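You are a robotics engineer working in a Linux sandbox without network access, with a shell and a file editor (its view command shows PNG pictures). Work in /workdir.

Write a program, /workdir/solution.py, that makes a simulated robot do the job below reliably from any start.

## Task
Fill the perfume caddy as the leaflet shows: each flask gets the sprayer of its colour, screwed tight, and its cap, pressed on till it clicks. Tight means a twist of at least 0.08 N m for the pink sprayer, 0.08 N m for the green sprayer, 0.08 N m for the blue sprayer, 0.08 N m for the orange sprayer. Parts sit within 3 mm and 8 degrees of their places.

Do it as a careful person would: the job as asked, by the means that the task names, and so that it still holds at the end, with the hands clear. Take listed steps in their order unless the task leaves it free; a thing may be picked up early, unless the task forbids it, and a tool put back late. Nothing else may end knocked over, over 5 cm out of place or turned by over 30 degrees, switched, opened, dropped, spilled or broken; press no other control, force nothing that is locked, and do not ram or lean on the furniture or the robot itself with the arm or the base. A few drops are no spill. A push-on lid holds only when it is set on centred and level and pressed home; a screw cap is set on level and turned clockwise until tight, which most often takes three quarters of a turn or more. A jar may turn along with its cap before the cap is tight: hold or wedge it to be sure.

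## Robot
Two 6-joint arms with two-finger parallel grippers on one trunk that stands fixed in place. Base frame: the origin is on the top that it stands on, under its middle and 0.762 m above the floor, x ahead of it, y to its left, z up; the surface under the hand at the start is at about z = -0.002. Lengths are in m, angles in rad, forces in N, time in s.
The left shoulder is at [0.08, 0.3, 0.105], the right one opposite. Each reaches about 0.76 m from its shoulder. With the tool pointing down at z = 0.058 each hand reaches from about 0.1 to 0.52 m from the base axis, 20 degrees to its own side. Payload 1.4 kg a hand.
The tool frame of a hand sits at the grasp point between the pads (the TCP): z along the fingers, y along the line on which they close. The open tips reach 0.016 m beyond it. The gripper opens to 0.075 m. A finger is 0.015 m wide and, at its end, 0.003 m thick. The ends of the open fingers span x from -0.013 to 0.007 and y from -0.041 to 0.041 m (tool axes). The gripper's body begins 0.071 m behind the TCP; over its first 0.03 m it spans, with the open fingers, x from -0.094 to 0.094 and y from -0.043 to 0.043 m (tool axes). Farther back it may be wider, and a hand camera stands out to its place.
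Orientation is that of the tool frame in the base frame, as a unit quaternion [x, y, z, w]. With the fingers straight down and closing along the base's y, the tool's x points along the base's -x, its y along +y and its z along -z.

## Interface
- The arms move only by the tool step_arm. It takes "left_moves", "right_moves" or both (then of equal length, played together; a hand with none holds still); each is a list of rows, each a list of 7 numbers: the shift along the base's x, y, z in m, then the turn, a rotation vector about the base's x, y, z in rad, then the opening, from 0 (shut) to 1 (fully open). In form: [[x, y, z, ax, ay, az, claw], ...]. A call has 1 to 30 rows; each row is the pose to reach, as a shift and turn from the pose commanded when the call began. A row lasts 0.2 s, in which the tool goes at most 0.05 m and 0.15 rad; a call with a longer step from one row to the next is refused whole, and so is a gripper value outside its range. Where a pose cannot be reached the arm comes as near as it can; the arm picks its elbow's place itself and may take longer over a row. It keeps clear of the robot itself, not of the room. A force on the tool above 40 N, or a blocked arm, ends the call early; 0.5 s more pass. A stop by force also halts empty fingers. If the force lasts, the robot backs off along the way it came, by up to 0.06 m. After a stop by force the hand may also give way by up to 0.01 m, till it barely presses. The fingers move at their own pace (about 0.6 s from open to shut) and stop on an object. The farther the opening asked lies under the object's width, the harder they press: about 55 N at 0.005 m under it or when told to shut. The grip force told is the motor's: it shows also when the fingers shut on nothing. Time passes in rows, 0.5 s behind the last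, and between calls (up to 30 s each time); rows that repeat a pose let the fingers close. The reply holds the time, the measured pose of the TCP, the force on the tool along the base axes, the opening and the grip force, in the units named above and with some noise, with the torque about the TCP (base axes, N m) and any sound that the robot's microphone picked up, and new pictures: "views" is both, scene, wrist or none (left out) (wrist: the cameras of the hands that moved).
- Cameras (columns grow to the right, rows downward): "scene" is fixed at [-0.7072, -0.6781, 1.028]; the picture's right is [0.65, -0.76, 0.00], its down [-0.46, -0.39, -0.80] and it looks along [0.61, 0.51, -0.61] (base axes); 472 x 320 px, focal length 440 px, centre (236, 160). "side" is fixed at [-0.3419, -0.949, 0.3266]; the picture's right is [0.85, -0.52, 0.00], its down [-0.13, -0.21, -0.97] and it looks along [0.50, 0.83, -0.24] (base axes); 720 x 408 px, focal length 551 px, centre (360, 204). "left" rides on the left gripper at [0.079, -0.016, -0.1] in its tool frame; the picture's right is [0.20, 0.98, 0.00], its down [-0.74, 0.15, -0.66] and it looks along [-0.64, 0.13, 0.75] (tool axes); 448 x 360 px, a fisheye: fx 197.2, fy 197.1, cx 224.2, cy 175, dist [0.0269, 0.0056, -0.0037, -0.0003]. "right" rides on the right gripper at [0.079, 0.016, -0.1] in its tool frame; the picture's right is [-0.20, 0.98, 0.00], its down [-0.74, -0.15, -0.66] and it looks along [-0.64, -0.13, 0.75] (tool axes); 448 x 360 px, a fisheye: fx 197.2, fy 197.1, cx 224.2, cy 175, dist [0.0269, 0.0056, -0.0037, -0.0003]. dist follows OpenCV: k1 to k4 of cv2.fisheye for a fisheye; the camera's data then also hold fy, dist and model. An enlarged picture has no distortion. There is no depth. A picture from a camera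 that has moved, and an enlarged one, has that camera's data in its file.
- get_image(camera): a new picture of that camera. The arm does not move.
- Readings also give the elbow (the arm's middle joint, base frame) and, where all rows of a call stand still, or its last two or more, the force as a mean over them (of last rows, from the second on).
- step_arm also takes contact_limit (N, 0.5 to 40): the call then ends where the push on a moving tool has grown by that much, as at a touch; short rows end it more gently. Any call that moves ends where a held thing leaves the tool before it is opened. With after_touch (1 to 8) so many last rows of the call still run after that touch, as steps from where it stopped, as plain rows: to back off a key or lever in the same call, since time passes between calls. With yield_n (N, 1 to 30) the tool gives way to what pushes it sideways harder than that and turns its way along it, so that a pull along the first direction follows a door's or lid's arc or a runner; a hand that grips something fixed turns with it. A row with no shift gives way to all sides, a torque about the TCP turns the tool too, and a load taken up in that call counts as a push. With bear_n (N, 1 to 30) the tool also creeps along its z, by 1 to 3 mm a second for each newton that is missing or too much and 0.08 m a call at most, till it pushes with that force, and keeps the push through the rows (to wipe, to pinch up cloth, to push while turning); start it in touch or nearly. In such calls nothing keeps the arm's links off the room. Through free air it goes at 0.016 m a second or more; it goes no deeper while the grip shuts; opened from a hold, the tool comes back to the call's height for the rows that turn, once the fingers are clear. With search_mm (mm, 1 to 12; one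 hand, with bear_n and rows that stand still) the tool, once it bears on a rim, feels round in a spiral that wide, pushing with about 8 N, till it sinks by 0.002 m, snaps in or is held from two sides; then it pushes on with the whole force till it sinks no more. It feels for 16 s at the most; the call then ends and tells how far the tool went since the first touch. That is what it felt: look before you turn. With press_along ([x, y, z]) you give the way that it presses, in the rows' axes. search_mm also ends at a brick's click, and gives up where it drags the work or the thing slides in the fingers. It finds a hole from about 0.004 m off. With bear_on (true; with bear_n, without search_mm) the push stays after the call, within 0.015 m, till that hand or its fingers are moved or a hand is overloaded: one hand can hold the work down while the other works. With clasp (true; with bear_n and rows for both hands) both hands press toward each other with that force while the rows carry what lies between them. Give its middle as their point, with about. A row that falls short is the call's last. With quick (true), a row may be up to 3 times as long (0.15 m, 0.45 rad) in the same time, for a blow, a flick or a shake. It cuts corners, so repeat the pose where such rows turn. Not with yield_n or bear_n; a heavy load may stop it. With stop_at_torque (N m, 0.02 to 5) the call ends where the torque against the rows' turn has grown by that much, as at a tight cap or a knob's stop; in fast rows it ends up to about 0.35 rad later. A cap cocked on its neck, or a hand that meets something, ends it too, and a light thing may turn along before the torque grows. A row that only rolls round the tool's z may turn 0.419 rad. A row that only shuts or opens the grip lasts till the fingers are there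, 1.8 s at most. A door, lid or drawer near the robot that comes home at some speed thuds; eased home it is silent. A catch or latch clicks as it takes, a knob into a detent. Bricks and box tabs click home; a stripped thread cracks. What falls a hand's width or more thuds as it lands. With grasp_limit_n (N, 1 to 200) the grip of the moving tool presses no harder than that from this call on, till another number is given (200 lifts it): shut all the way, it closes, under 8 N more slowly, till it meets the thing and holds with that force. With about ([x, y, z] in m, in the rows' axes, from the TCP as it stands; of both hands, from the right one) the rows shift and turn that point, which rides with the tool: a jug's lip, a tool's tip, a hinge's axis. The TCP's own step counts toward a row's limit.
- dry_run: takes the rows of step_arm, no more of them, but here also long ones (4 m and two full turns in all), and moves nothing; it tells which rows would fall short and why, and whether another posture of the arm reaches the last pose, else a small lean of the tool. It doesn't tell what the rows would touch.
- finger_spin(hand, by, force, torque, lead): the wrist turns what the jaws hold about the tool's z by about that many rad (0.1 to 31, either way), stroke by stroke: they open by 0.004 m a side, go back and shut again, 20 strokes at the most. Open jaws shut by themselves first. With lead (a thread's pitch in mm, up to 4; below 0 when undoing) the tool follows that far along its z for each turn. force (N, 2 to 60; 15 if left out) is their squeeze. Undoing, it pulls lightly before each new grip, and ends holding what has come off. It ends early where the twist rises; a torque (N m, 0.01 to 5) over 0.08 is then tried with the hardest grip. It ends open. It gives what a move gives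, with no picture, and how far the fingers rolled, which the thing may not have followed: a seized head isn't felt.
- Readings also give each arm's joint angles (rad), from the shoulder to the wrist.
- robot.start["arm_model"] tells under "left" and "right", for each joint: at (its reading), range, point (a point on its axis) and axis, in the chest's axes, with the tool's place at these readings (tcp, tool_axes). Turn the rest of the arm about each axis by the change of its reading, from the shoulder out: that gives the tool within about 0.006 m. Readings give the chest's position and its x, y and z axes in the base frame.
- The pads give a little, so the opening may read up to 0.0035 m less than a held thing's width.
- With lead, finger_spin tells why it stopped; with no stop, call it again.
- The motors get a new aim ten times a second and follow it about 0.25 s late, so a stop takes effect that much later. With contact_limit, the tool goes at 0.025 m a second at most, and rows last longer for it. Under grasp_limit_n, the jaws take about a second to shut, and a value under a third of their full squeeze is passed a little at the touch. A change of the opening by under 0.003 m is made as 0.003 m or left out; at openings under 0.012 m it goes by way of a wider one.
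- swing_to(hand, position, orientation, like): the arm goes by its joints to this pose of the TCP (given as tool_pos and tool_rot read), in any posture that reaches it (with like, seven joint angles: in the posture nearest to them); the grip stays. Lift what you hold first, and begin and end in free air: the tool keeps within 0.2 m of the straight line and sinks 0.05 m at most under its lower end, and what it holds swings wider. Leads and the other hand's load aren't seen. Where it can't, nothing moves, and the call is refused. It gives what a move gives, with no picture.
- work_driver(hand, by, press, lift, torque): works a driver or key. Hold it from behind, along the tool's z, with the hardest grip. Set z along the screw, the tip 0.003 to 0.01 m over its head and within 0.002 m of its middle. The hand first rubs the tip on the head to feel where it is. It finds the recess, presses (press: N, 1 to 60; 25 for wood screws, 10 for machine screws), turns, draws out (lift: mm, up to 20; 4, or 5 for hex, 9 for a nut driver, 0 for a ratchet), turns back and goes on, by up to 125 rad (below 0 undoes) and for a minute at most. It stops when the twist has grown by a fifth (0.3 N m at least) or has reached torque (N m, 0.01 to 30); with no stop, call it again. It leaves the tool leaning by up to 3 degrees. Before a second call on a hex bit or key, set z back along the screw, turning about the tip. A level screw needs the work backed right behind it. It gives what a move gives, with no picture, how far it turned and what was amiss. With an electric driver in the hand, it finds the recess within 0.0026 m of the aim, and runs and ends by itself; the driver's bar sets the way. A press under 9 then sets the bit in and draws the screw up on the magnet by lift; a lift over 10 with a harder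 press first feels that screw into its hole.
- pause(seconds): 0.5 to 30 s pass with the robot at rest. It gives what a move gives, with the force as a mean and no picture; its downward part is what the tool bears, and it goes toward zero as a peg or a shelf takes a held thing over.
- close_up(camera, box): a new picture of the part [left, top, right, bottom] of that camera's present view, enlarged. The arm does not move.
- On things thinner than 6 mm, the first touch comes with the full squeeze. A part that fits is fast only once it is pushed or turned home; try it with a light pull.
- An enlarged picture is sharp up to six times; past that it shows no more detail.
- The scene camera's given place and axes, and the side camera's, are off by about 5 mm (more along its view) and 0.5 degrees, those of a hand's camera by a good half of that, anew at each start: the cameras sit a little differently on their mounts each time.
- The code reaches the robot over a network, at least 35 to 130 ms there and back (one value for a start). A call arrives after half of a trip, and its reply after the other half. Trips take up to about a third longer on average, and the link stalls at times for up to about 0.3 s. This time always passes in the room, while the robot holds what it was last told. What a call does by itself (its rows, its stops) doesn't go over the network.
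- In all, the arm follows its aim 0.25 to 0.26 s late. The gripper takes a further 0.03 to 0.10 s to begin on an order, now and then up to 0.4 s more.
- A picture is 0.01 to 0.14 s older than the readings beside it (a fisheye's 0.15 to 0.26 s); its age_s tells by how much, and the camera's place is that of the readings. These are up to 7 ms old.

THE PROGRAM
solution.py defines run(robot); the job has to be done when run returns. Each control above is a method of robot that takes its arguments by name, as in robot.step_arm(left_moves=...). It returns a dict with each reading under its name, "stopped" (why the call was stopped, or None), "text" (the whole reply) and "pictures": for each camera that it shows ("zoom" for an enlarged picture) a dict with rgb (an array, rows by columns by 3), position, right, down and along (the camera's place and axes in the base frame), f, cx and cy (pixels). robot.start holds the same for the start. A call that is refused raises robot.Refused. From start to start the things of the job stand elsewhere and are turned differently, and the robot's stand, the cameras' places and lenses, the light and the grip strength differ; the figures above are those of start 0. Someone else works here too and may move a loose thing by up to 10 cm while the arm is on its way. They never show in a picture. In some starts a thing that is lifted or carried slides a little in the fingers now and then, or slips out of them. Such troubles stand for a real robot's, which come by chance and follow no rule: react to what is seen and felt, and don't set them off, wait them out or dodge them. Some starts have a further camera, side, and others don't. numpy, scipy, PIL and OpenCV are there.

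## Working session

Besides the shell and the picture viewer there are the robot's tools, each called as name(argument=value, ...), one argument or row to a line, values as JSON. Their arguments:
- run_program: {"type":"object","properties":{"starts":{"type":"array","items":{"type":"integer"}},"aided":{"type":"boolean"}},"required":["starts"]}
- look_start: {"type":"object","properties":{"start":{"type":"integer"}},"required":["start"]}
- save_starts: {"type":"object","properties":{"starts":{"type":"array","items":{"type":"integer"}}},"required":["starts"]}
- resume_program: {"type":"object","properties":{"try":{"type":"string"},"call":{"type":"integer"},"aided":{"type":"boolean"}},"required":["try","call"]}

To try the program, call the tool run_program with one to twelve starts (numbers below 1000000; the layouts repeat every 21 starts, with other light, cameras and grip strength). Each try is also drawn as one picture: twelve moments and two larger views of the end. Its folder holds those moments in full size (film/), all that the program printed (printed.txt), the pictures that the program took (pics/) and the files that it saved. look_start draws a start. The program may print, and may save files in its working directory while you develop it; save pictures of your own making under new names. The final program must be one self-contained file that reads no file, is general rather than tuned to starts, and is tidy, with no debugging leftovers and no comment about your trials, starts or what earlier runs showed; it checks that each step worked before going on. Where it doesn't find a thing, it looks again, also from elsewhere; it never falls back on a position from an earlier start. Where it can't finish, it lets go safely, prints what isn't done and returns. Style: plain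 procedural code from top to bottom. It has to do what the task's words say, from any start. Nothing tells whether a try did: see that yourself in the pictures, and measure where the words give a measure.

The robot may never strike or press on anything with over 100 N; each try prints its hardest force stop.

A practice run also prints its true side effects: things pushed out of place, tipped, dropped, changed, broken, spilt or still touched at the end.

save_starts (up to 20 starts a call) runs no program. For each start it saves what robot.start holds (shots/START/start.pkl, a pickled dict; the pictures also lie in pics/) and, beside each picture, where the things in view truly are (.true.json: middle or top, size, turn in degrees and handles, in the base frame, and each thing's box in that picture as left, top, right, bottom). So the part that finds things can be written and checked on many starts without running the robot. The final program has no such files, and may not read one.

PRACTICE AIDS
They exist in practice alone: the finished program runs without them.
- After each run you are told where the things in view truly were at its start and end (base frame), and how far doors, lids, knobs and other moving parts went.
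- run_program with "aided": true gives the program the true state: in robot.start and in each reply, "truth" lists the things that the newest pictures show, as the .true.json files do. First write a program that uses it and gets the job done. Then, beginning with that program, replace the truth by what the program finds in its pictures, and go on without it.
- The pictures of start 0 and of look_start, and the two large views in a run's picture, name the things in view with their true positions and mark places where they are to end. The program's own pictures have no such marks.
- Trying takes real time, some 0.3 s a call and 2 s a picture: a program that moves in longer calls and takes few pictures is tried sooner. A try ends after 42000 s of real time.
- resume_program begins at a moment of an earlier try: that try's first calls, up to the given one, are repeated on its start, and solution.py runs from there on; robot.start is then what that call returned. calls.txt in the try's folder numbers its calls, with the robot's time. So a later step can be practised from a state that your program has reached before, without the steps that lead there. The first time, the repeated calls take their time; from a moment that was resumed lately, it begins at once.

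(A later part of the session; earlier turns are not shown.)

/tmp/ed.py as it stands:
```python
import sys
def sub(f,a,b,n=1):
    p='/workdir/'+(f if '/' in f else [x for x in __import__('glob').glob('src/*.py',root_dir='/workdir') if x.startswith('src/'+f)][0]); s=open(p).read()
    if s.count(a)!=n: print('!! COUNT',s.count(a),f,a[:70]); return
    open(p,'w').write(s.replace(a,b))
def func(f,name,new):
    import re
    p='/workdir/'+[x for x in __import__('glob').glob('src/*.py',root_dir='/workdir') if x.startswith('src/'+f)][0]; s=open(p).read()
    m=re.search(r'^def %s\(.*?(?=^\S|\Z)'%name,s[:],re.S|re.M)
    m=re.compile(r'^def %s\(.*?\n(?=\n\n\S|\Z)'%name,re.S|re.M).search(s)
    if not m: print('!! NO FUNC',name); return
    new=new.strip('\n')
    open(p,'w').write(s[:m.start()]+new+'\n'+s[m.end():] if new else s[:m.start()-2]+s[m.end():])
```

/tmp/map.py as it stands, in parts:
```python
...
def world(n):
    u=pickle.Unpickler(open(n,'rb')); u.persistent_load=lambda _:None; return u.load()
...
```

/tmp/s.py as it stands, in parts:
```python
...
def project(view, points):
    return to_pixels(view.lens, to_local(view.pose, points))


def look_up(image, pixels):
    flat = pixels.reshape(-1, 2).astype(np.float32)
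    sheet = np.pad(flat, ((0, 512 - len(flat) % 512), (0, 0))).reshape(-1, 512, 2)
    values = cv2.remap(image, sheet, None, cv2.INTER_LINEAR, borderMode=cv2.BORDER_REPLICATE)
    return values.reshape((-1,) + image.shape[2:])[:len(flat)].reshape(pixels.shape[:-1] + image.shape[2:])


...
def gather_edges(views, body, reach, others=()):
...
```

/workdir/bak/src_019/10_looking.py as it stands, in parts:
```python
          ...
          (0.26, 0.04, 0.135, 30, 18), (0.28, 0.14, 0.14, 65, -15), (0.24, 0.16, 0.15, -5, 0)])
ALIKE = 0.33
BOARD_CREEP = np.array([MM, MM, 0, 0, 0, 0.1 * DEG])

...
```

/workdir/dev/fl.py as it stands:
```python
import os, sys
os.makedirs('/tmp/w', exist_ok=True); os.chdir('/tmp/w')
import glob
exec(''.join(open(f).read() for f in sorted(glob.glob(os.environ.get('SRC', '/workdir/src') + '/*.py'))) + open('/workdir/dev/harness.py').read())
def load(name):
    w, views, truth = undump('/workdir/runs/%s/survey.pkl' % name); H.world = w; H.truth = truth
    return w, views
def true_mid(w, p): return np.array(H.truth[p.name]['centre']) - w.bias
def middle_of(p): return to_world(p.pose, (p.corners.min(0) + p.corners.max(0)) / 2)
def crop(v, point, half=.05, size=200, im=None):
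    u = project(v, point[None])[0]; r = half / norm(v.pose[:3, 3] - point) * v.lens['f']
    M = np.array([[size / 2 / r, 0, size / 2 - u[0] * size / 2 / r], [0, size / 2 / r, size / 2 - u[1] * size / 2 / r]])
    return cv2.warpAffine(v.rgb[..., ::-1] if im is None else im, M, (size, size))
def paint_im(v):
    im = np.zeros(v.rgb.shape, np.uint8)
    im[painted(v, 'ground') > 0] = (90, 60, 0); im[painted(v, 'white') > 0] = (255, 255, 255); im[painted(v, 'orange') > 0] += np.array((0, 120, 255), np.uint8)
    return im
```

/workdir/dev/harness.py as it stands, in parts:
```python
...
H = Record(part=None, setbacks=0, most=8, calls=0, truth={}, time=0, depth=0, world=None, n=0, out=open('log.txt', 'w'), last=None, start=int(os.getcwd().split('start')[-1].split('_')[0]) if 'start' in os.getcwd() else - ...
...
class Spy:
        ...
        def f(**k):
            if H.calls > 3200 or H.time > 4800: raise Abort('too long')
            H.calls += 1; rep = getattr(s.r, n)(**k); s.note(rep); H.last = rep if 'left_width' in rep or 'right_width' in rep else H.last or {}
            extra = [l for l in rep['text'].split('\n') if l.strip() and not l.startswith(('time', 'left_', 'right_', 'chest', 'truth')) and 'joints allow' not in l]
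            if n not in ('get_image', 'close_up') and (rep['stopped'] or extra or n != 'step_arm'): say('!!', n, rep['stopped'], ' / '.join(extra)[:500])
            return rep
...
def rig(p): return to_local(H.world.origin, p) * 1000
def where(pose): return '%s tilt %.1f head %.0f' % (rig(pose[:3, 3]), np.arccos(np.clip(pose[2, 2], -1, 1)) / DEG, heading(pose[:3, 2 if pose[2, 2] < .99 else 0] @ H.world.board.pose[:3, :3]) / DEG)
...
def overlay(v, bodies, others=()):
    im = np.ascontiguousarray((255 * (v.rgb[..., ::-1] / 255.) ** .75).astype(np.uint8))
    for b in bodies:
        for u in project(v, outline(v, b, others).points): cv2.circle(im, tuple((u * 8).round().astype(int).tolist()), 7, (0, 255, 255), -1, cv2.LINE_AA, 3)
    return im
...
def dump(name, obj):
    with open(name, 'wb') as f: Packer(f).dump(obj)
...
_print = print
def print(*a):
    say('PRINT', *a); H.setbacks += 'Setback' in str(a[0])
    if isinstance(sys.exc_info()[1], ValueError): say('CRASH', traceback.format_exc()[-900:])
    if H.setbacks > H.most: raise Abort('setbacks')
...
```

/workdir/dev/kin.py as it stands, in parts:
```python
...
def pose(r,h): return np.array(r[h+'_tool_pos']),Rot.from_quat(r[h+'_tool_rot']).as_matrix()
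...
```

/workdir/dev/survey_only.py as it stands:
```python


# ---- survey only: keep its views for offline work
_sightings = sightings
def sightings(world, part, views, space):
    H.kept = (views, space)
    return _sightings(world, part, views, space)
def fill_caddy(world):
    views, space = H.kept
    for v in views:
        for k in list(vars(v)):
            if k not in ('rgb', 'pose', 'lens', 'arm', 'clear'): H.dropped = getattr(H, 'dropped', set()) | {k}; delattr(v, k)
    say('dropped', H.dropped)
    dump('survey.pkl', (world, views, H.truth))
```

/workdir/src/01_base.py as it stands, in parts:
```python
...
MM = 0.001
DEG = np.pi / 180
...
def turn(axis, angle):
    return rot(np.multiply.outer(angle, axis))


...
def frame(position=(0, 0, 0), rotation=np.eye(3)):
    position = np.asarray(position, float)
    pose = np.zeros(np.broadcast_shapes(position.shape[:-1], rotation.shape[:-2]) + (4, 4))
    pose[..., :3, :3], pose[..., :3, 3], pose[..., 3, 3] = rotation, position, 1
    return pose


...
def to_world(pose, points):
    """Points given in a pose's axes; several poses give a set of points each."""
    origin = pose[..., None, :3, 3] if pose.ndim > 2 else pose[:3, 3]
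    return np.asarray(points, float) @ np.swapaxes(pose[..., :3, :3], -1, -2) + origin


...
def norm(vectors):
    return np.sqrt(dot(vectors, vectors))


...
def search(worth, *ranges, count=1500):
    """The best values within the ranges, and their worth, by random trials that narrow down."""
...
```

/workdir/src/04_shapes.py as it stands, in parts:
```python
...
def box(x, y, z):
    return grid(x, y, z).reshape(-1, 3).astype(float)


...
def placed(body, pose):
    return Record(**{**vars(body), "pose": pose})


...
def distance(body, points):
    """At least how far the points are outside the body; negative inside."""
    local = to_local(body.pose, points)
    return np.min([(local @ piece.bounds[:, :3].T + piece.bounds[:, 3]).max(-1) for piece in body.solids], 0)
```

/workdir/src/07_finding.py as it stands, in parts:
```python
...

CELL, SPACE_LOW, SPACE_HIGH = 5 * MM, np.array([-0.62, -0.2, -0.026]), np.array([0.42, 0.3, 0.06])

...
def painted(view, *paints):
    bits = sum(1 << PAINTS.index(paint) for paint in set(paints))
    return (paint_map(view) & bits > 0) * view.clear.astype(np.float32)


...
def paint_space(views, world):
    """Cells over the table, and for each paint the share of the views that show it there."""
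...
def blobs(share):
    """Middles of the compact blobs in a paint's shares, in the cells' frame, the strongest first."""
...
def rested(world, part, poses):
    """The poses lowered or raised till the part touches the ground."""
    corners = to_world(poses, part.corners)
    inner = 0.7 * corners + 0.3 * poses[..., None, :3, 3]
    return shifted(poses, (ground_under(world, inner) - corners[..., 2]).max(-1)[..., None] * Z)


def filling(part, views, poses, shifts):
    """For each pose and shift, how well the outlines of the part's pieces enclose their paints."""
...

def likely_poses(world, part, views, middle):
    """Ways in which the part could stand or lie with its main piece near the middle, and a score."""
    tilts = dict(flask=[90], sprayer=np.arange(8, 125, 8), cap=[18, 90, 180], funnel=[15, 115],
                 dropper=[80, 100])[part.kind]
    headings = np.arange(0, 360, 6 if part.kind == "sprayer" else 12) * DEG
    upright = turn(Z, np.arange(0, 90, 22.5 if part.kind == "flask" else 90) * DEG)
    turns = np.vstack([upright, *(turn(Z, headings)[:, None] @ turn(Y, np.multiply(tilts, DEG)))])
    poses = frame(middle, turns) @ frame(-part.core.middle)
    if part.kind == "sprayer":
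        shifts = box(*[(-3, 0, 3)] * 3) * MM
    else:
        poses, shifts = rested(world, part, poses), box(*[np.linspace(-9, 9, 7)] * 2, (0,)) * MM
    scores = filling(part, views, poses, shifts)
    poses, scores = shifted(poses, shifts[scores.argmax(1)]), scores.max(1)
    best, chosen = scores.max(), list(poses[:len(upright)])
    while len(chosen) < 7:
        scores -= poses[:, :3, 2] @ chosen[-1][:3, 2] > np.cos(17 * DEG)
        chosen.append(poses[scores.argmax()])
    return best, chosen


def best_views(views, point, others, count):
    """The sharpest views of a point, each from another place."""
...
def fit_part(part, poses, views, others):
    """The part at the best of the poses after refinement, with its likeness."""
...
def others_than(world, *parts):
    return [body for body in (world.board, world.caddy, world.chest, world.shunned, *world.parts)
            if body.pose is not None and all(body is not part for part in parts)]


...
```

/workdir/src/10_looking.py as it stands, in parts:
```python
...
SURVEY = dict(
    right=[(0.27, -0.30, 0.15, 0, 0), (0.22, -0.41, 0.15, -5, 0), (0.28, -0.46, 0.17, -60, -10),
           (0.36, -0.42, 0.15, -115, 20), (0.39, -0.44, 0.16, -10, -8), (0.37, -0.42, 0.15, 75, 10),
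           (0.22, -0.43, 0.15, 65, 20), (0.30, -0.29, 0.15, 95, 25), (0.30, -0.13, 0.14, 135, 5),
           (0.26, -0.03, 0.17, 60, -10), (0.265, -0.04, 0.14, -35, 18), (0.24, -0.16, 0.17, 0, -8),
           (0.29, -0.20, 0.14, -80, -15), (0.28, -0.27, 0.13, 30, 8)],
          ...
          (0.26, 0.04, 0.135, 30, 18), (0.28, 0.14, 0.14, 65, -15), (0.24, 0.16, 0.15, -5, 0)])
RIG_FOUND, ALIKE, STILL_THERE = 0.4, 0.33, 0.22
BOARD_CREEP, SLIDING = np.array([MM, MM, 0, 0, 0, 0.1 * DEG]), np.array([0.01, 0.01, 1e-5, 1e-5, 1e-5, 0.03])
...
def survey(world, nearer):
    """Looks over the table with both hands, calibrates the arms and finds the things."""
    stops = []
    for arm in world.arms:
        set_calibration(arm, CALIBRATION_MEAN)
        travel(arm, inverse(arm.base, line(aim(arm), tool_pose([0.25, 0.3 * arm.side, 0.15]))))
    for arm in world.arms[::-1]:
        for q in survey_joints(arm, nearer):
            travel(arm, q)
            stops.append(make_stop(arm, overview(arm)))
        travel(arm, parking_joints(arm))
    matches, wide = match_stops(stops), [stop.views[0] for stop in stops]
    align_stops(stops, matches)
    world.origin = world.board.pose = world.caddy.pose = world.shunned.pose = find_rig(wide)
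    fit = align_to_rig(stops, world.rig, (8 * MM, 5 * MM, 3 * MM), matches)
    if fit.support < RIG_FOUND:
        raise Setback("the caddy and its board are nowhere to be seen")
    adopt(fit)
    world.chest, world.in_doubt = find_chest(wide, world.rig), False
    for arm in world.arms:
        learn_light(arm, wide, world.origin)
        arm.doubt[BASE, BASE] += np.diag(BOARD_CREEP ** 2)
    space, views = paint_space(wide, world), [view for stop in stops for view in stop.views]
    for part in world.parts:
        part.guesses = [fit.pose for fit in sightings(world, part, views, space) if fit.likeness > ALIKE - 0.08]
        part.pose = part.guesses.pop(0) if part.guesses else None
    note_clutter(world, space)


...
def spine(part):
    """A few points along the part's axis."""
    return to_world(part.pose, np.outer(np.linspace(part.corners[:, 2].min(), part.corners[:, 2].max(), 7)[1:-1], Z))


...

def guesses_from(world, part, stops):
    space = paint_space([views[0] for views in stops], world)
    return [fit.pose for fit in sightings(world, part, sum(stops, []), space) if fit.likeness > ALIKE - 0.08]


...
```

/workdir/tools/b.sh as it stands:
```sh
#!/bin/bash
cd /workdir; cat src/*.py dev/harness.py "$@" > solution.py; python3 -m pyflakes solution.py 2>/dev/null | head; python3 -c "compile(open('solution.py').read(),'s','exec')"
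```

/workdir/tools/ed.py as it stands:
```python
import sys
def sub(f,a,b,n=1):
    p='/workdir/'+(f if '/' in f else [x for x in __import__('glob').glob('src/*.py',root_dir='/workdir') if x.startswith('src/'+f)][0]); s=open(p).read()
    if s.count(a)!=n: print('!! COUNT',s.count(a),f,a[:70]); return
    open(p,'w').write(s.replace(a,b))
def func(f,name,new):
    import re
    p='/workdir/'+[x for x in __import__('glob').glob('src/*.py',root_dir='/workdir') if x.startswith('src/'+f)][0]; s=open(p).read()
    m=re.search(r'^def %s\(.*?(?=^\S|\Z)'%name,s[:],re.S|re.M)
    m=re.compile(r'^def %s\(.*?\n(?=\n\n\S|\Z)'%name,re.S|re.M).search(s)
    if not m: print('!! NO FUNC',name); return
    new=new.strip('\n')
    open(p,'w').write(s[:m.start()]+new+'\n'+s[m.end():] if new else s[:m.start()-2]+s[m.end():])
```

```bash
cd /workdir && cat > dev/bench.py <<'E'
exec(open('/workdir/dev/fl.py').read())
names = sorted(os.path.basename(os.path.dirname(f)) for f in glob.glob('/workdir/runs/05*/survey.pkl'))
k, n = int(sys.argv[1]), int(sys.argv[2]); pat = sys.argv[3] if len(sys.argv) > 3 else ''
for name in [x for x in names if pat in x][k::n]:
    w, views = load(name); t0 = time.process_time()
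    for p in w.parts: p.pose = None
    space = paint_space(views[::3], w); low = []
    for p in w.parts:
        fits = sightings(w, p, views, space); good = [f for f in fits if f.likeness > ALIKE - .08]
        p.pose = good[0].pose if good else None
        if p.name not in H.truth: continue
        e = [norm(middle_of(f) - true_mid(w, p)) * 1e3 for f in fits]
        tilt = np.arccos(np.clip(fits[0].pose[2, 2], -1, 1)) / DEG if fits else -1
        low.append(fits[0].likeness if fits else 0)
        if not good or e[0] > 4 or abs(tilt - H.truth[p.name]['tilt']) > 10 or fits[0].likeness < .36:
            _print('  ', name, p.name, rig(true_mid(w, p)), 'tilt', H.truth[p.name]['tilt'], '%.0f' % tilt, ['%.2f/%.0f' % (f.likeness, x) for f, x in zip(fits, e)])
    _print(name, 'min like %.2f' % min(low), 'cpu %.0f' % (time.process_time() - t0), flush=True)
E
python3 - <<'E'
exec(open('/workdir/tools/ed.py').read())
sub('07','''        poses, shifts = rested(world, part, poses), box(*[np.linspace(-9, 9, 7)] * 2, (0,)) * MM
''','''        reach = 21 if part.kind == "flask" else 9
        poses, shifts = rested(world, part, poses), box(*[range(-reach, reach + 1, 3)] * 2, (0,)) * MM
''')
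E
export OMP_NUM_THREADS=1 OPENBLAS_NUM_THREADS=1; python3 dev/bench.py 0 2 > /tmp/b0 & python3 dev/bench.py 1 2 > /tmp/b1; wait; cat /tmp/b0 /tmp/b1
```

```text
   050_start124 funnel [  4.3 134.7  -9.5] tilt 0 11 ['0.37/500', '0.31/346', '0.31/428', '0.30/494']
   050_start124 dropper [ 3.4 77.4 -1.5] tilt 0 98 ['0.38/134', '0.37/1', '0.28/480', '0.15/147']
050_start124 min like 0.37 cpu 25
050_start133 min like 0.36 cpu 25
   050_start141 green flask [-447.2    6.9    5.5] tilt 0 1 ['0.45/4', '0.44/4', '0.43/4', '0.18/57']
   050_start141 pink cap [-458.1   68.6  -14.5] tilt 0 1 ['0.51/5', '0.24/153']
   050_start141 green cap [-442.3  -53.4  -14.5] tilt 0 1 ['0.49/5']
050_start141 min like 0.41 cpu 22
050_start131 min like 0.40 cpu 25
   050_start135 pink flask [-483.2   -8.     5.5] tilt 0 0 ['0.44/4', '0.43/4', '0.21/84', '0.21/84']
050_start135 min like 0.41 cpu 24
   050_start145 orange flask [232.7 191.4 -19.5] tilt 90 94 ['0.25/308', '0.25/20', '0.23/246', '0.18/652']
050_start145 min like 0.25 cpu 24
```

```bash
cd /workdir && cat > /tmp/a.py <<'E'
exec(open('/workdir/dev/fl.py').read())
np.set_printoptions(precision=2)
for s in (145,124,135):
    w, views = load('050_start%d'%s); p=w.parts[3]; c=true_mid(w,p); p.pose=None
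    others=others_than(w,p); near=best_views(views,c,others,6)
    for hd in (70,-110):
        R=w.origin[:3,:3]@turn(Z,hd*DEG)@turn(Y,np.pi/2)
        sh=np.outer(np.arange(-27,28,3)*MM,R[:,2])
        _print(s,hd,filling(p,near,frame(c,R)[None],sh)[0])
w, views = load('050_start124'); p=w.parts[12]; c=true_mid(w,p); wrong=p.pose; _print(where(wrong), [where(g) for g in p.guesses]); p.pose=None; w.parts[13].pose=None
others=others_than(w,p); near=best_views(views,c,others,9)
def pim(v):
    im = np.zeros(v.rgb.shape, np.uint8); im[painted(v, 'ground') > 0] = (90, 60, 0); im[painted(v, 'steel') > 0] += np.array((0, 160, 255), np.uint8); return im
n2=best_views(views,wrong[:3,3],others,6)
cv2.imwrite('/tmp/a.png',np.vstack([np.hstack([crop(v,c) for v in near[:6]]), np.hstack([crop(v,c,im=pim(v)) for v in near[:6]]),np.hstack([crop(v,wrong[:3,3],im=overlay(v,[placed(p,wrong)])) for v in n2])]))
f=fit_part(p,[frame(c)],near,others); _print(where(f.pose),f.likeness)
space=paint_space(views[::3],w)
covered = sum(space[paint] for paint in {piece.paint for piece in p.solids} - {None})
for i,m in enumerate(blobs(np.minimum(np.minimum(covered, space[None]), 1.4 * space[p.core.paint]))):
    pt=to_world(w.origin,m)
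    if all(distance(b, pt) > 0 for b in others):
        near=best_views(views,pt,others,9)
        _print(i,(m*1e3).round(),'%.2f'%(likely_poses(w,p,near[:6],pt)[0] if near else 0), '<<<'*int(norm(pt-c)<.03))
E
python3 /tmp/a.py
```

```text
145 70 [0.46 0.44 0.65 0.62 0.48 0.49 0.49 0.5  0.57 0.78 0.54 0.36 0.38 0.4  0.37 0.39 0.37 0.31 0.24]
145 -110 [0.23 0.22 0.24 0.23 0.3  0.35 0.34 0.33 0.38 0.41 0.39 0.55 0.73 0.57 0.45 0.47 0.45 0.48 0.59]
124 70 [0.46 0.48 0.59 0.6  0.48 0.48 0.5  0.49 0.58 0.68 0.53 0.41 0.38 0.38 0.38 0.36 0.38 0.33 0.25]
124 -110 [0.23 0.24 0.26 0.23 0.33 0.37 0.36 0.33 0.36 0.37 0.44 0.52 0.7  0.58 0.45 0.47 0.45 0.49 0.53]
135 70 [0.38 0.42 0.45 0.56 0.44 0.38 0.44 0.47 0.53 0.66 0.48 0.3  0.31 0.35 0.34 0.29 0.3  0.3  0.28]
135 -110 [0.18 0.21 0.28 0.27 0.29 0.3  0.3  0.35 0.32 0.3  0.29 0.45 0.67 0.57 0.43 0.43 0.38 0.45 0.49]
[-487.29  224.24  -17.67] tilt 10.7 head -132 ['[348.18 104.46 -34.15] tilt 129.9 head 90', '[392.4  -44.89 -16.44] tilt 113.8 head 29', '[-351.5  -206.74  -32.1 ] tilt 127.9 head 19']
[  3.93 133.8   -9.98] tilt 0.2 head 93 0.5208260789240926
0 [  6. 133. -18.] 0.58 <<<
1 [-400.  206.   40.] 0.44 
2 [-358. -195.  -18.] 0.72 
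3 [-481.  217.   42.] 0.60 
4 [385. -54. -18.] 0.64 
6 [346. -55.  -0.] 0.58 
7 [340. -50.  26.] 0.52 
8 [-413. -197.  -16.] 0.59 
9 [-427. -198.  -17.] 0.58 
11 [388.  98. -21.] 0.55 
12 [-415.  289.   30.] 0.25 
13 [235. 199.  -6.] 0.59 
15 [ 3. 79. 11.] 0.49 
17 [350. 103. -21.] 0.64 
18 [-207.  139.  -22.] 0.41 
20 [-169. -103.  -22.] 0.40 
21 [-76.  86. -16.] 0.53 
22 [309. 145.  -2.] 0.66 
23 [312. 134. -19.] 0.47 
24 [-280.  140.  -23.] 0.48 
25 [-204. -103.  -22.] 0.39 
26 [281. 145. -20.] 0.52 
27 [ 378. -195.   52.] 0.28 
28 [-493.  217.    5.] 0.68 
29 [ -85. -104.  -22.] 0.37 
30 [-130.  101.  -19.] 0.50 
31 [-479. -198.   -6.] 0.47 
32 [-481. -197.   16.] 0.48 
33 [-406.  178.   54.] 0.21 
34 [314. -90. -24.] 0.41 
35 [ -29. -154.   53.] 0.16 
36 [391. 291.   4.] 0.27 
37 [ 230. -103.  -22.] 0.37 
38 [-489.  235.   14.] 0.50 
39 [330. 176.  55.] 0.36 
40 [ 191. -103.  -23.] 0.44 
42 [ 410. -196.    4.] 0.48 
43 [-415. -104.  -22.] 0.33 
44 [ 304. -100.  -23.] 0.39 
45 [ 260. -103.  -21.] 0.38 
46 [129. 235.  33.] 0.34 
47 [ 285. -102.  -21.] 0.39 
48 [393.  61. -19.] 0.44 
50 [-321.   -4.  -20.] 0.61 
51 [-161.  179.   -3.] 0.40 
52 [-260. -103.  -22.] 0.36 
53 [351. 278. -22.] 0.43 
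54 [  16. -103.  -23.] 0.34 
55 [ 166. -103.  -23.] 0.40 
57 [-494.  290.   35.] 0.48 
```

View /tmp/a.png

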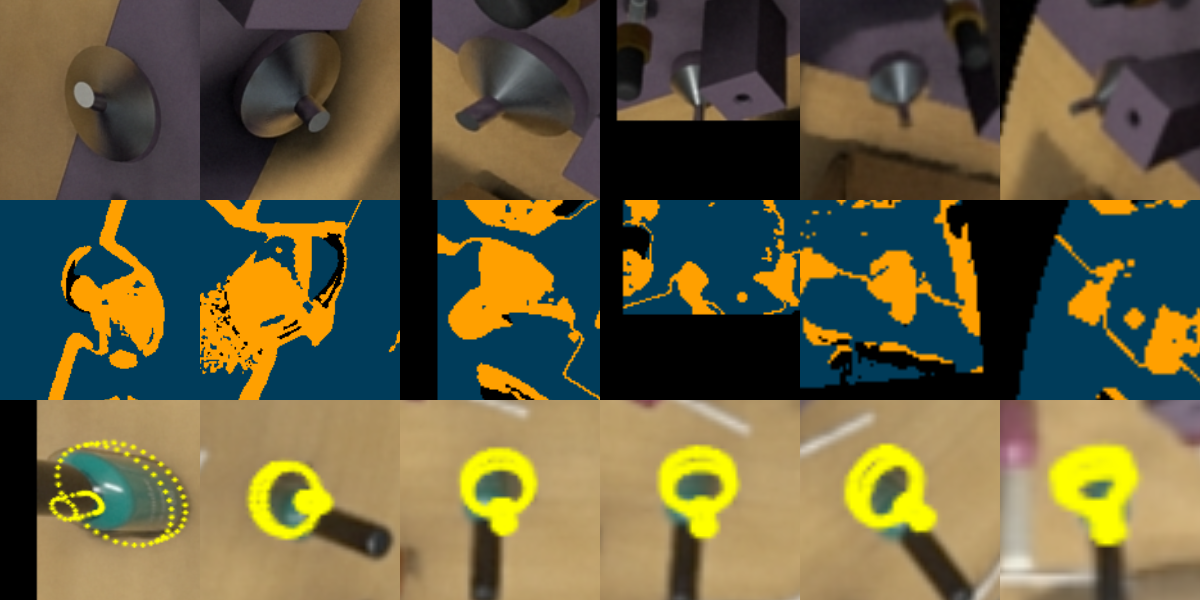

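```bash
cd /workdir && python3 - <<'E'
exec(open('/workdir/tools/ed.py').read())
sub('07','''def likely_poses(world, part, views, middle):''','''def labelling(flask, view, poses, shifts):
    """For each pose and shift, whether the view shows white where the flask's nearest label would be."""
    labels = to_world(poses, [piece.middle for piece in flask.solids if piece.flat])
    nearest = labels[np.arange(len(poses)), norm(labels - view.pose[:3, 3]).argmin(1)]
    return look_up(painted(view, "white"), project(view, nearest[:, None] + shifts))


def likely_poses(world, part, views, middle):''')
sub('07','''    scores = filling(part, views, poses, shifts)
''','''    scores = filling(part, views, poses, shifts)
    if part.kind == "flask":
        scores *= 0.3 + 0.7 * np.mean([labelling(part, view, poses, shifts) for view in views], 0)
''')
func('07','sightings','''def sightings(world, part, views, space):
    """Poses of the part that fit blobs which no other thing accounts for, the best first."""
    others, fits = others_than(world, part), []
    covered = sum(space[paint] for paint in {piece.paint for piece in part.solids} - {None})
    for middle in blobs(np.minimum(np.minimum(covered, space[None]), 1.4 * space[part.core.paint])):
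        point = to_world(world.origin, middle)
        if len(fits) < 12 and all(distance(body, point) > 0 for body in others):
            near = best_views(views, point, others, 9)
            if near:
                fits.append(fit_part(part, likely_poses(world, part, near[:6], point)[1], near, others))
    return sorted(fits, key=lambda fit: -fit.likeness)[:4]
''')
E
export OMP_NUM_THREADS=1 OPENBLAS_NUM_THREADS=1; python3 dev/bench.py 0 2 > /tmp/b0 & python3 dev/bench.py 1 2 > /tmp/b1; wait; cat /tmp/b0 /tmp/b1
```

```text
   050_start124 dropper [ 3.4 77.4 -1.5] tilt 0 107 ['0.39/252', '0.37/1', '0.36/130', '0.34/305']
050_start124 min like 0.39 cpu 39
050_start133 min like 0.36 cpu 38
   050_start141 green flask [-447.2    6.9    5.5] tilt 0 1 ['0.45/4', '0.44/4', '0.43/4', '0.24/220']
   050_start141 pink cap [-458.1   68.6  -14.5] tilt 0 1 ['0.51/5', '0.24/153']
   050_start141 green cap [-442.3  -53.4  -14.5] tilt 0 1 ['0.49/5']
050_start141 min like 0.41 cpu 36
   050_start131 orange flask [245.   11.4   6.5] tilt 0 4 ['0.60/520', '0.48/1', '0.45/1', '0.31/592']
050_start131 min like 0.40 cpu 39
   050_start135 pink flask [-483.2   -8.     5.5] tilt 0 0 ['0.44/4', '0.43/4', '0.24/230', '0.21/840']
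050_start135 min like 0.41 cpu 38
050_start145 min like 0.41 cpu 39
```

```bash
cd /workdir && cat > dev/cands.py <<'E'
exec(open('/workdir/dev/fl.py').read())
names = sorted(os.path.basename(os.path.dirname(f)) for f in glob.glob('/workdir/runs/05*/survey.pkl'))
k, n = int(sys.argv[1]), int(sys.argv[2]); pat = sys.argv[3] if len(sys.argv) > 3 else ''
out = []
for name in [x for x in names if pat in x][k::n]:
    w, views = load(name)
    for p in w.parts: p.pose = None
    space = paint_space(views[::3], w)
    for p in w.parts:
        others, fits = others_than(w, p), []
        covered = sum(space[paint] for paint in {piece.paint for piece in p.solids} - {None})
        for m in blobs(np.minimum(np.minimum(covered, space[None]), 1.4 * space[p.core.paint])):
            pt = to_world(w.origin, m)
            if len(fits) < 16 and all(distance(b, pt) > 0 for b in others):
                near = best_views(views, pt, others, 9)
                if near:
                    sc, poses = likely_poses(w, p, near[:6], pt); f = fit_part(p, poses, near, others)
                    e = gather_edges(near, f, 3 * MM, others)
                    err = norm(middle_of(f) - true_mid(w, p)) * 1e3
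                    r = dict(run=name, part=p.name, rank=len(fits), fill=sc, like=f.likeness, err=err, n=0 if e is None else len(e.points), nv=len(near), pose=f.pose,
                        where=where(f.pose), sunk=(rested(w, f, f.pose) - f.pose)[2, 3] * 1e3, inside=min(distance(b, spine(f)).min() for b in others) * 1e3,
                        fill2=filling(p, near[:6], f.pose[None], np.zeros((1, 3)))[0, 0])
                    if f.likeness > .3 and err > 8: r['im'] = np.hstack([crop(v, f.pose[:3, 3], size=130, im=overlay(v, [f], others) if j < 1 else None) for j, v in enumerate([near[0]] + (near * 2)[:2])])
                    fits.append(r)
        out += fits; ok = [r for r in fits if r['err'] < 8]
        p.pose = max(ok, key=lambda r: r['like'])['pose'] if ok else None
        if not ok: _print('MISSED', name, p.name)
pickle.dump(out, open('/tmp/cands%d.pkl' % k, 'wb'))
E
cat > dev/cands2.py <<'E'
import pickle, numpy as np, cv2
R = pickle.load(open('/tmp/cands0.pkl', 'rb')) + pickle.load(open('/tmp/cands1.pkl', 'rb'))
def show(r): print(r['run'][4:], r['part'], 'rank %d fill %.2f/%.2f like %.2f err %.0f n %d nv %d sunk %.1f in %.0f' % tuple(r[k] for k in 'rank fill fill2 like err n nv sunk inside'.split()), r['where'])
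F = sorted([r for r in R if 'im' in r], key=lambda r: -r['like'])[:18]
for r in F: show(r)
ims = [r['im'] for r in F] + [0 * F[0]['im']] * (18 - len(F))
cv2.imwrite('/tmp/a.png', np.vstack([np.hstack(ims[i:i + 3]) for i in range(0, 18, 3)]))
best = {}
for r in R:
    if r['err'] < 8 and r['like'] > best.get((r['run'], r['part']), dict(like=0))['like']: best[r['run'], r['part']] = r
for kind in ('flask', 'sprayer', 'cap', 'funnel', 'dropper'):
    B = [r for r in best.values() if kind in r['part']]
    print(kind, len(B), *['%s %.2f..%.2f' % (k, min(r[k] for r in B), max(r[k] for r in B)) for k in 'rank fill fill2 like n sunk inside'.split()])
E
export OMP_NUM_THREADS=1 OPENBLAS_NUM_THREADS=1; python3 dev/cands.py 0 2 & python3 dev/cands.py 1 2; wait; python3 dev/cands2.py
```

```text
start131 orange flask rank 6 fill 0.12/0.38 like 0.60 err 520 n 56 nv 9 sunk 8.4 in -11 [-240.2  197.4   -7.4] tilt 4.4 head 90
start141 orange cap rank 13 fill 0.31/0.21 like 0.42 err 373 n 306 nv 9 sunk 2.3 in -13 [-63.8 185.8 -18.4] tilt 56.6 head 102
start131 funnel rank 6 fill 0.59/0.58 like 0.41 err 354 n 636 nv 7 sunk -5.9 in 21 [344.6 -43.3 -14.5] tilt 128.5 head 133
start131 funnel rank 7 fill 0.56/0.53 like 0.41 err 354 n 639 nv 7 sunk -7.1 in 20 [344.3 -42.8 -13.8] tilt 126.2 head 132
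start135 orange cap rank 9 fill 0.37/0.20 like 0.41 err 291 n 259 nv 9 sunk 4.0 in -15 [-37.7 186.8 -20.1] tilt 57.1 head 110
start131 funnel rank 8 fill 0.48/0.40 like 0.40 err 123 n 216 nv 9 sunk 5.8 in -3 [-103.   116.1  -21.8] tilt 110.4 head 163
start131 orange cap rank 1 fill 0.54/0.51 like 0.40 err 707 n 650 nv 9 sunk -0.0 in 96 [-420.4  293.1  -19.9] tilt 83.1 head -101
start131 funnel rank 3 fill 0.54/0.35 like 0.40 err 397 n 487 nv 9 sunk 0.5 in -3 [-380.4   82.8  -16.6] tilt 111.1 head -96
start124 dropper rank 3 fill 0.25/0.21 like 0.39 err 252 n 294 nv 9 sunk 5.3 in -5 [-215.8  199.2  -26.5] tilt 106.7 head 47
start141 funnel rank 10 fill 0.71/0.63 like 0.39 err 126 n 729 nv 9 sunk 5.3 in -6 [187.3 164.9 -26.6] tilt 124.2 head -120
start133 orange cap rank 15 fill 0.38/0.30 like 0.38 err 624 n 353 nv 9 sunk 0.5 in -11 [-291.9  188.6  -17.1] tilt 62.2 head 89
start124 dropper rank 15 fill 0.28/0.21 like 0.38 err 134 n 335 nv 9 sunk 0.6 in -6 [-55.7 195.8 -25.2] tilt 97.5 head 26
start124 orange cap rank 7 fill 0.34/0.17 like 0.38 err 389 n 329 nv 9 sunk 4.1 in -14 [-33.4 201.1 -20.7] tilt 62.3 head 112
start141 dropper rank 9 fill 0.24/0.21 like 0.38 err 150 n 329 nv 9 sunk 2.6 in -6 [-188.   188.9  -26.7] tilt 98.8 head 25
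start124 funnel rank 3 fill 0.60/0.49 like 0.37 err 500 n 753 nv 7 sunk 4.3 in 51 [-487.3  224.2  -17.7] tilt 10.7 head -132
start135 orange cap rank 12 fill 0.38/0.30 like 0.37 err 536 n 351 nv 9 sunk 2.3 in -14 [-287.7  194.9  -18.8] tilt 61.8 head 74
start145 dropper rank 12 fill 0.22/0.20 like 0.37 err 150 n 284 nv 9 sunk -0.4 in -8 [-84.9 196.4 -24.8] tilt 93.1 head 20
start135 funnel rank 14 fill 0.53/0.43 like 0.36 err 338 n 745 nv 9 sunk -0.0 in 98 [ 128.8 -208.2  -23.1] tilt 115.1 head 27
flask 24 rank 0.00..4.00 fill 0.24..0.72 fill2 0.46..0.91 like 0.38..0.49 n 1368.00..1849.00 sunk -0.37..1.82 inside 11.05..38.39
sprayer 24 rank 0.00..3.00 fill 0.38..0.92 fill2 0.41..0.91 like 0.39..0.68 n 502.00..1002.00 sunk -4.32..1.49 inside -13.80..17.98
cap 24 rank 0.00..1.00 fill 0.76..1.09 fill2 0.73..1.09 like 0.47..0.59 n 489.00..660.00 sunk -0.81..2.94 inside 2.81..22.20
funnel 6 rank 0.00..1.00 fill 0.58..0.81 fill2 0.51..0.69 like 0.47..0.56 n 745.00..885.00 sunk -0.12..0.48 inside 5.87..6.58
dropper 6 rank 1.00..6.00 fill 0.50..0.84 fill2 0.41..0.88 like 0.36..0.54 n 606.00..838.00 sunk -0.70..-0.18 inside 9.19..9.75
```

View /tmp/a.png

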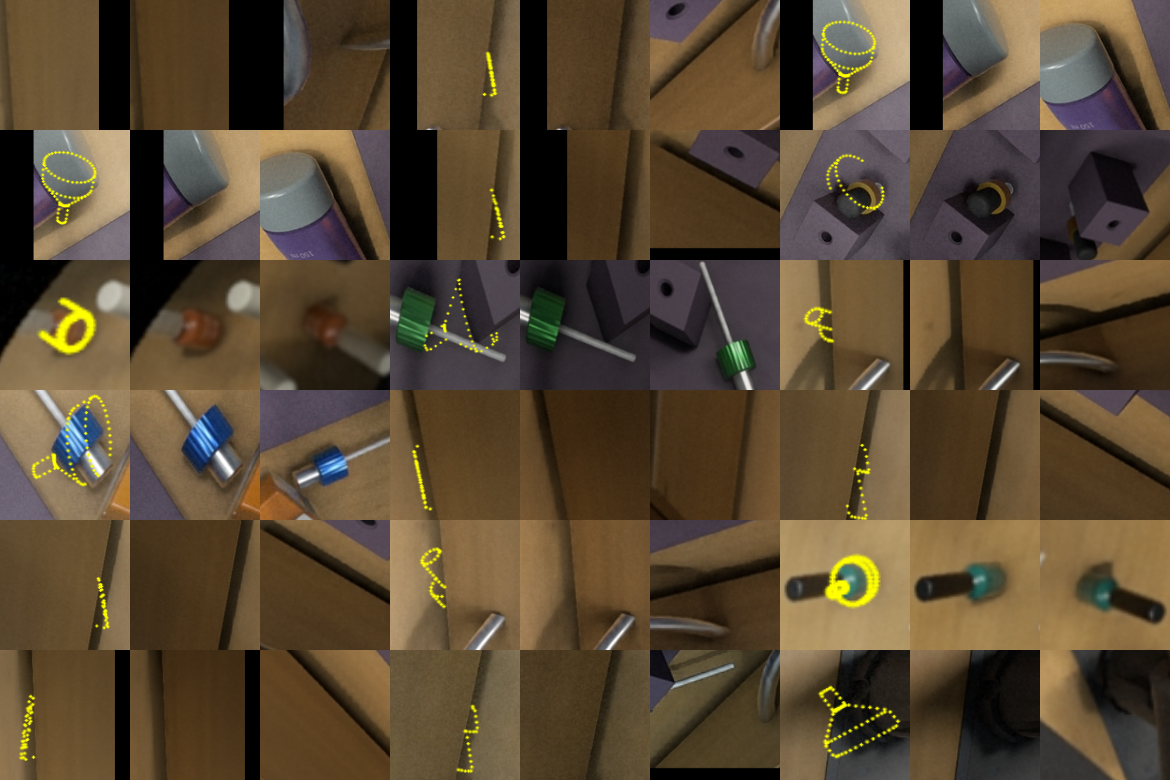

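```bash
cd /workdir && cat > dev/cands3.py <<'E'
import pickle, numpy as np
R = pickle.load(open('/tmp/cands0.pkl', 'rb')) + pickle.load(open('/tmp/cands1.pkl', 'rb'))
G = {}
for r in R: G.setdefault((r['run'], r['part']), []).append(r)
rules = dict(like=lambda r: r['like'], sq2=lambda r: r['like'] * r['fill2'] ** .5, sq1=lambda r: r['like'] * r['fill'] ** .5, pr1=lambda r: r['like'] * r['fill'], pr2=lambda r: r['like'] * r['fill2'],
  sq1rank=lambda r: r['like'] * r['fill'] ** .5 * (1 - .015 * r['rank']), sq1sunk=lambda r: r['like'] * r['fill'] ** .5 * (1 - .02 * min(abs(r['sunk']), 8) * ('spr' not in r['part'])))
for n, f in rules.items():
    m = sorted((max([f(r) for r in g if r['err'] < 8] + [0]) / max([f(r) for r in g if r['err'] > 8] + [.01]), k) for k, g in G.items())
    print(n, ' '.join('%.2f(%s %s)' % (a, k[0][9:], k[1]) for a, k in m[:5]))
E
python3 dev/cands3.py
```

```text
like 0.80(131 orange flask) 0.95(124 dropper) 1.14(133 dropper) 1.19(141 dropper) 1.22(133 orange sprayer)
sq2 0.93(131 orange flask) 1.26(133 orange sprayer) 1.30(131 funnel) 1.36(145 funnel) 1.38(124 funnel)
sq1 1.13(133 orange sprayer) 1.34(124 funnel) 1.36(131 blue flask) 1.40(145 funnel) 1.41(131 funnel)
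pr1 1.05(133 orange sprayer) 1.16(131 blue flask) 1.32(124 funnel) 1.48(145 funnel) 1.54(131 funnel)
pr2 1.16(131 orange flask) 1.23(133 orange sprayer) 1.29(145 funnel) 1.31(131 funnel) 1.38(141 funnel)
sq1rank 1.22(133 orange sprayer) 1.40(124 funnel) 1.40(131 blue flask) 1.44(145 funnel) 1.53(131 funnel)
sq1sunk 1.13(133 orange sprayer) 1.37(131 blue flask) 1.44(145 funnel) 1.46(124 funnel) 1.52(131 funnel)
```

```bash
cd /workdir && python3 - <<'E'
exec(open('/workdir/tools/ed.py').read())
func('07','sightings','''def sightings(world, part, views, space):
    """The part's likeliest poses, the best first, from the blobs that no other thing accounts for."""
    others, fits = others_than(world, part), []

    def free(point):
        return all(distance(body, point) > 0 for body in others)

    covered = sum(space[paint] for paint in {piece.paint for piece in part.solids} - {None})
    for middle in blobs(np.minimum(np.minimum(covered, space[None]), 1.4 * space[part.core.paint])):
        point = to_world(world.origin, middle)
        near = len(fits) < 14 and free(point) and best_views(views, point, others, 9)
        if near:
            score, poses = likely_poses(world, part, near[:6], point)
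            fits.append(fit_part(part, poses, near, others))
            fits[-1].merit = fits[-1].likeness * np.sqrt(score)
    fits = [fit for fit in fits if fit.likeness > ALIKE - 0.08 and free(to_world(fit.pose, part.core.middle))]
    return [fit.pose for fit in sorted(fits, key=lambda fit: -fit.merit)[:4]]
''')
sub('07','''CELL, SPACE_LOW,''','''ALIKE = 0.33
CELL, SPACE_LOW,''')
sub('10','RIG_FOUND, ALIKE, STILL_THERE = 0.4, 0.33, 0.22','RIG_FOUND, STILL_THERE = 0.4, 0.22')
sub('10','[fit.pose for fit in sightings(world, part, views, space) if fit.likeness > ALIKE - 0.08]','sightings(world, part, views, space)')
func('10','guesses_from','''def guesses_from(world, part, stops):
    return sightings(world, part, sum(stops, []), paint_space([views[0] for views in stops], world))
''')
E
cat > dev/bench.py <<'E'
exec(open('/workdir/dev/fl.py').read())
names = sorted(os.path.basename(os.path.dirname(f)) for f in glob.glob('/workdir/runs/05*/survey.pkl'))
k, n = int(sys.argv[1]), int(sys.argv[2]); pat = sys.argv[3] if len(sys.argv) > 3 else ''
for name in [x for x in names if pat in x][k::n]:
    w, views = load(name); t0 = time.process_time()
    for p in w.parts: p.pose = None
    space = paint_space(views[::3], w)
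    for p in w.parts:
        fits = [placed(p, P) for P in sightings(w, p, views, space)]
        p.pose = fits[0].pose if fits else None
        if p.name not in H.truth: continue
        e = [norm(middle_of(f) - true_mid(w, p)) * 1e3 for f in fits]
        tilt = np.arccos(np.clip(fits[0].pose[2, 2], -1, 1)) / DEG if fits else -1
        if not fits or e[0] > 6 or abs(np.sin((tilt - H.truth[p.name]['tilt']) * DEG)) > .2:
            _print('  ', name, p.name, rig(true_mid(w, p)), 'tilt', H.truth[p.name]['tilt'], '%.0f' % tilt, np.round(e))
    _print(name, 'cpu %.0f' % (time.process_time() - t0), flush=True)
E
cat > tools/sv.py <<'E'
import re,sys,glob,numpy as np
for d in sorted(glob.glob('/workdir/runs/%s_start*'%sys.argv[1])):
    L=open(d+'/log.txt').read().split('\n'); i=[k for k,l in enumerate(L) if 'survey: support' in l]
    if not i: print(d,'NO SURVEY'); continue
    worst=0
    for l in L[i[0]+1:i[0]+15]:
        m=re.search(r'tilt (\S+) head \S+ mid \[(.*?)\] TRUE@\d+ \[(.*?)\] tilt (\S+)',l)
        e=np.linalg.norm(np.array(m[2].split(),float)-np.array(m[3].split(),float)) if m else 999
        if e>6 or abs(np.sin(np.radians(float(m[1])-float(m[4]))))>.2: print('   ',re.sub(' +',' ',l))
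        else: worst=max(worst,e)
    print(d[14:],L[i[0]].split()[4],'worst %.1f'%worst)
E
export OMP_NUM_THREADS=1 OPENBLAS_NUM_THREADS=1; python3 dev/bench.py 0 2 > /tmp/b0 & python3 dev/bench.py 1 2 > /tmp/b1; wait; cat /tmp/b0 /tmp/b1; tools/b.sh dev/survey_only.py
```

```text
050_start124 cpu 38
050_start133 cpu 38
050_start141 cpu 35
050_start131 cpu 38
050_start135 cpu 37
050_start145 cpu 38
```

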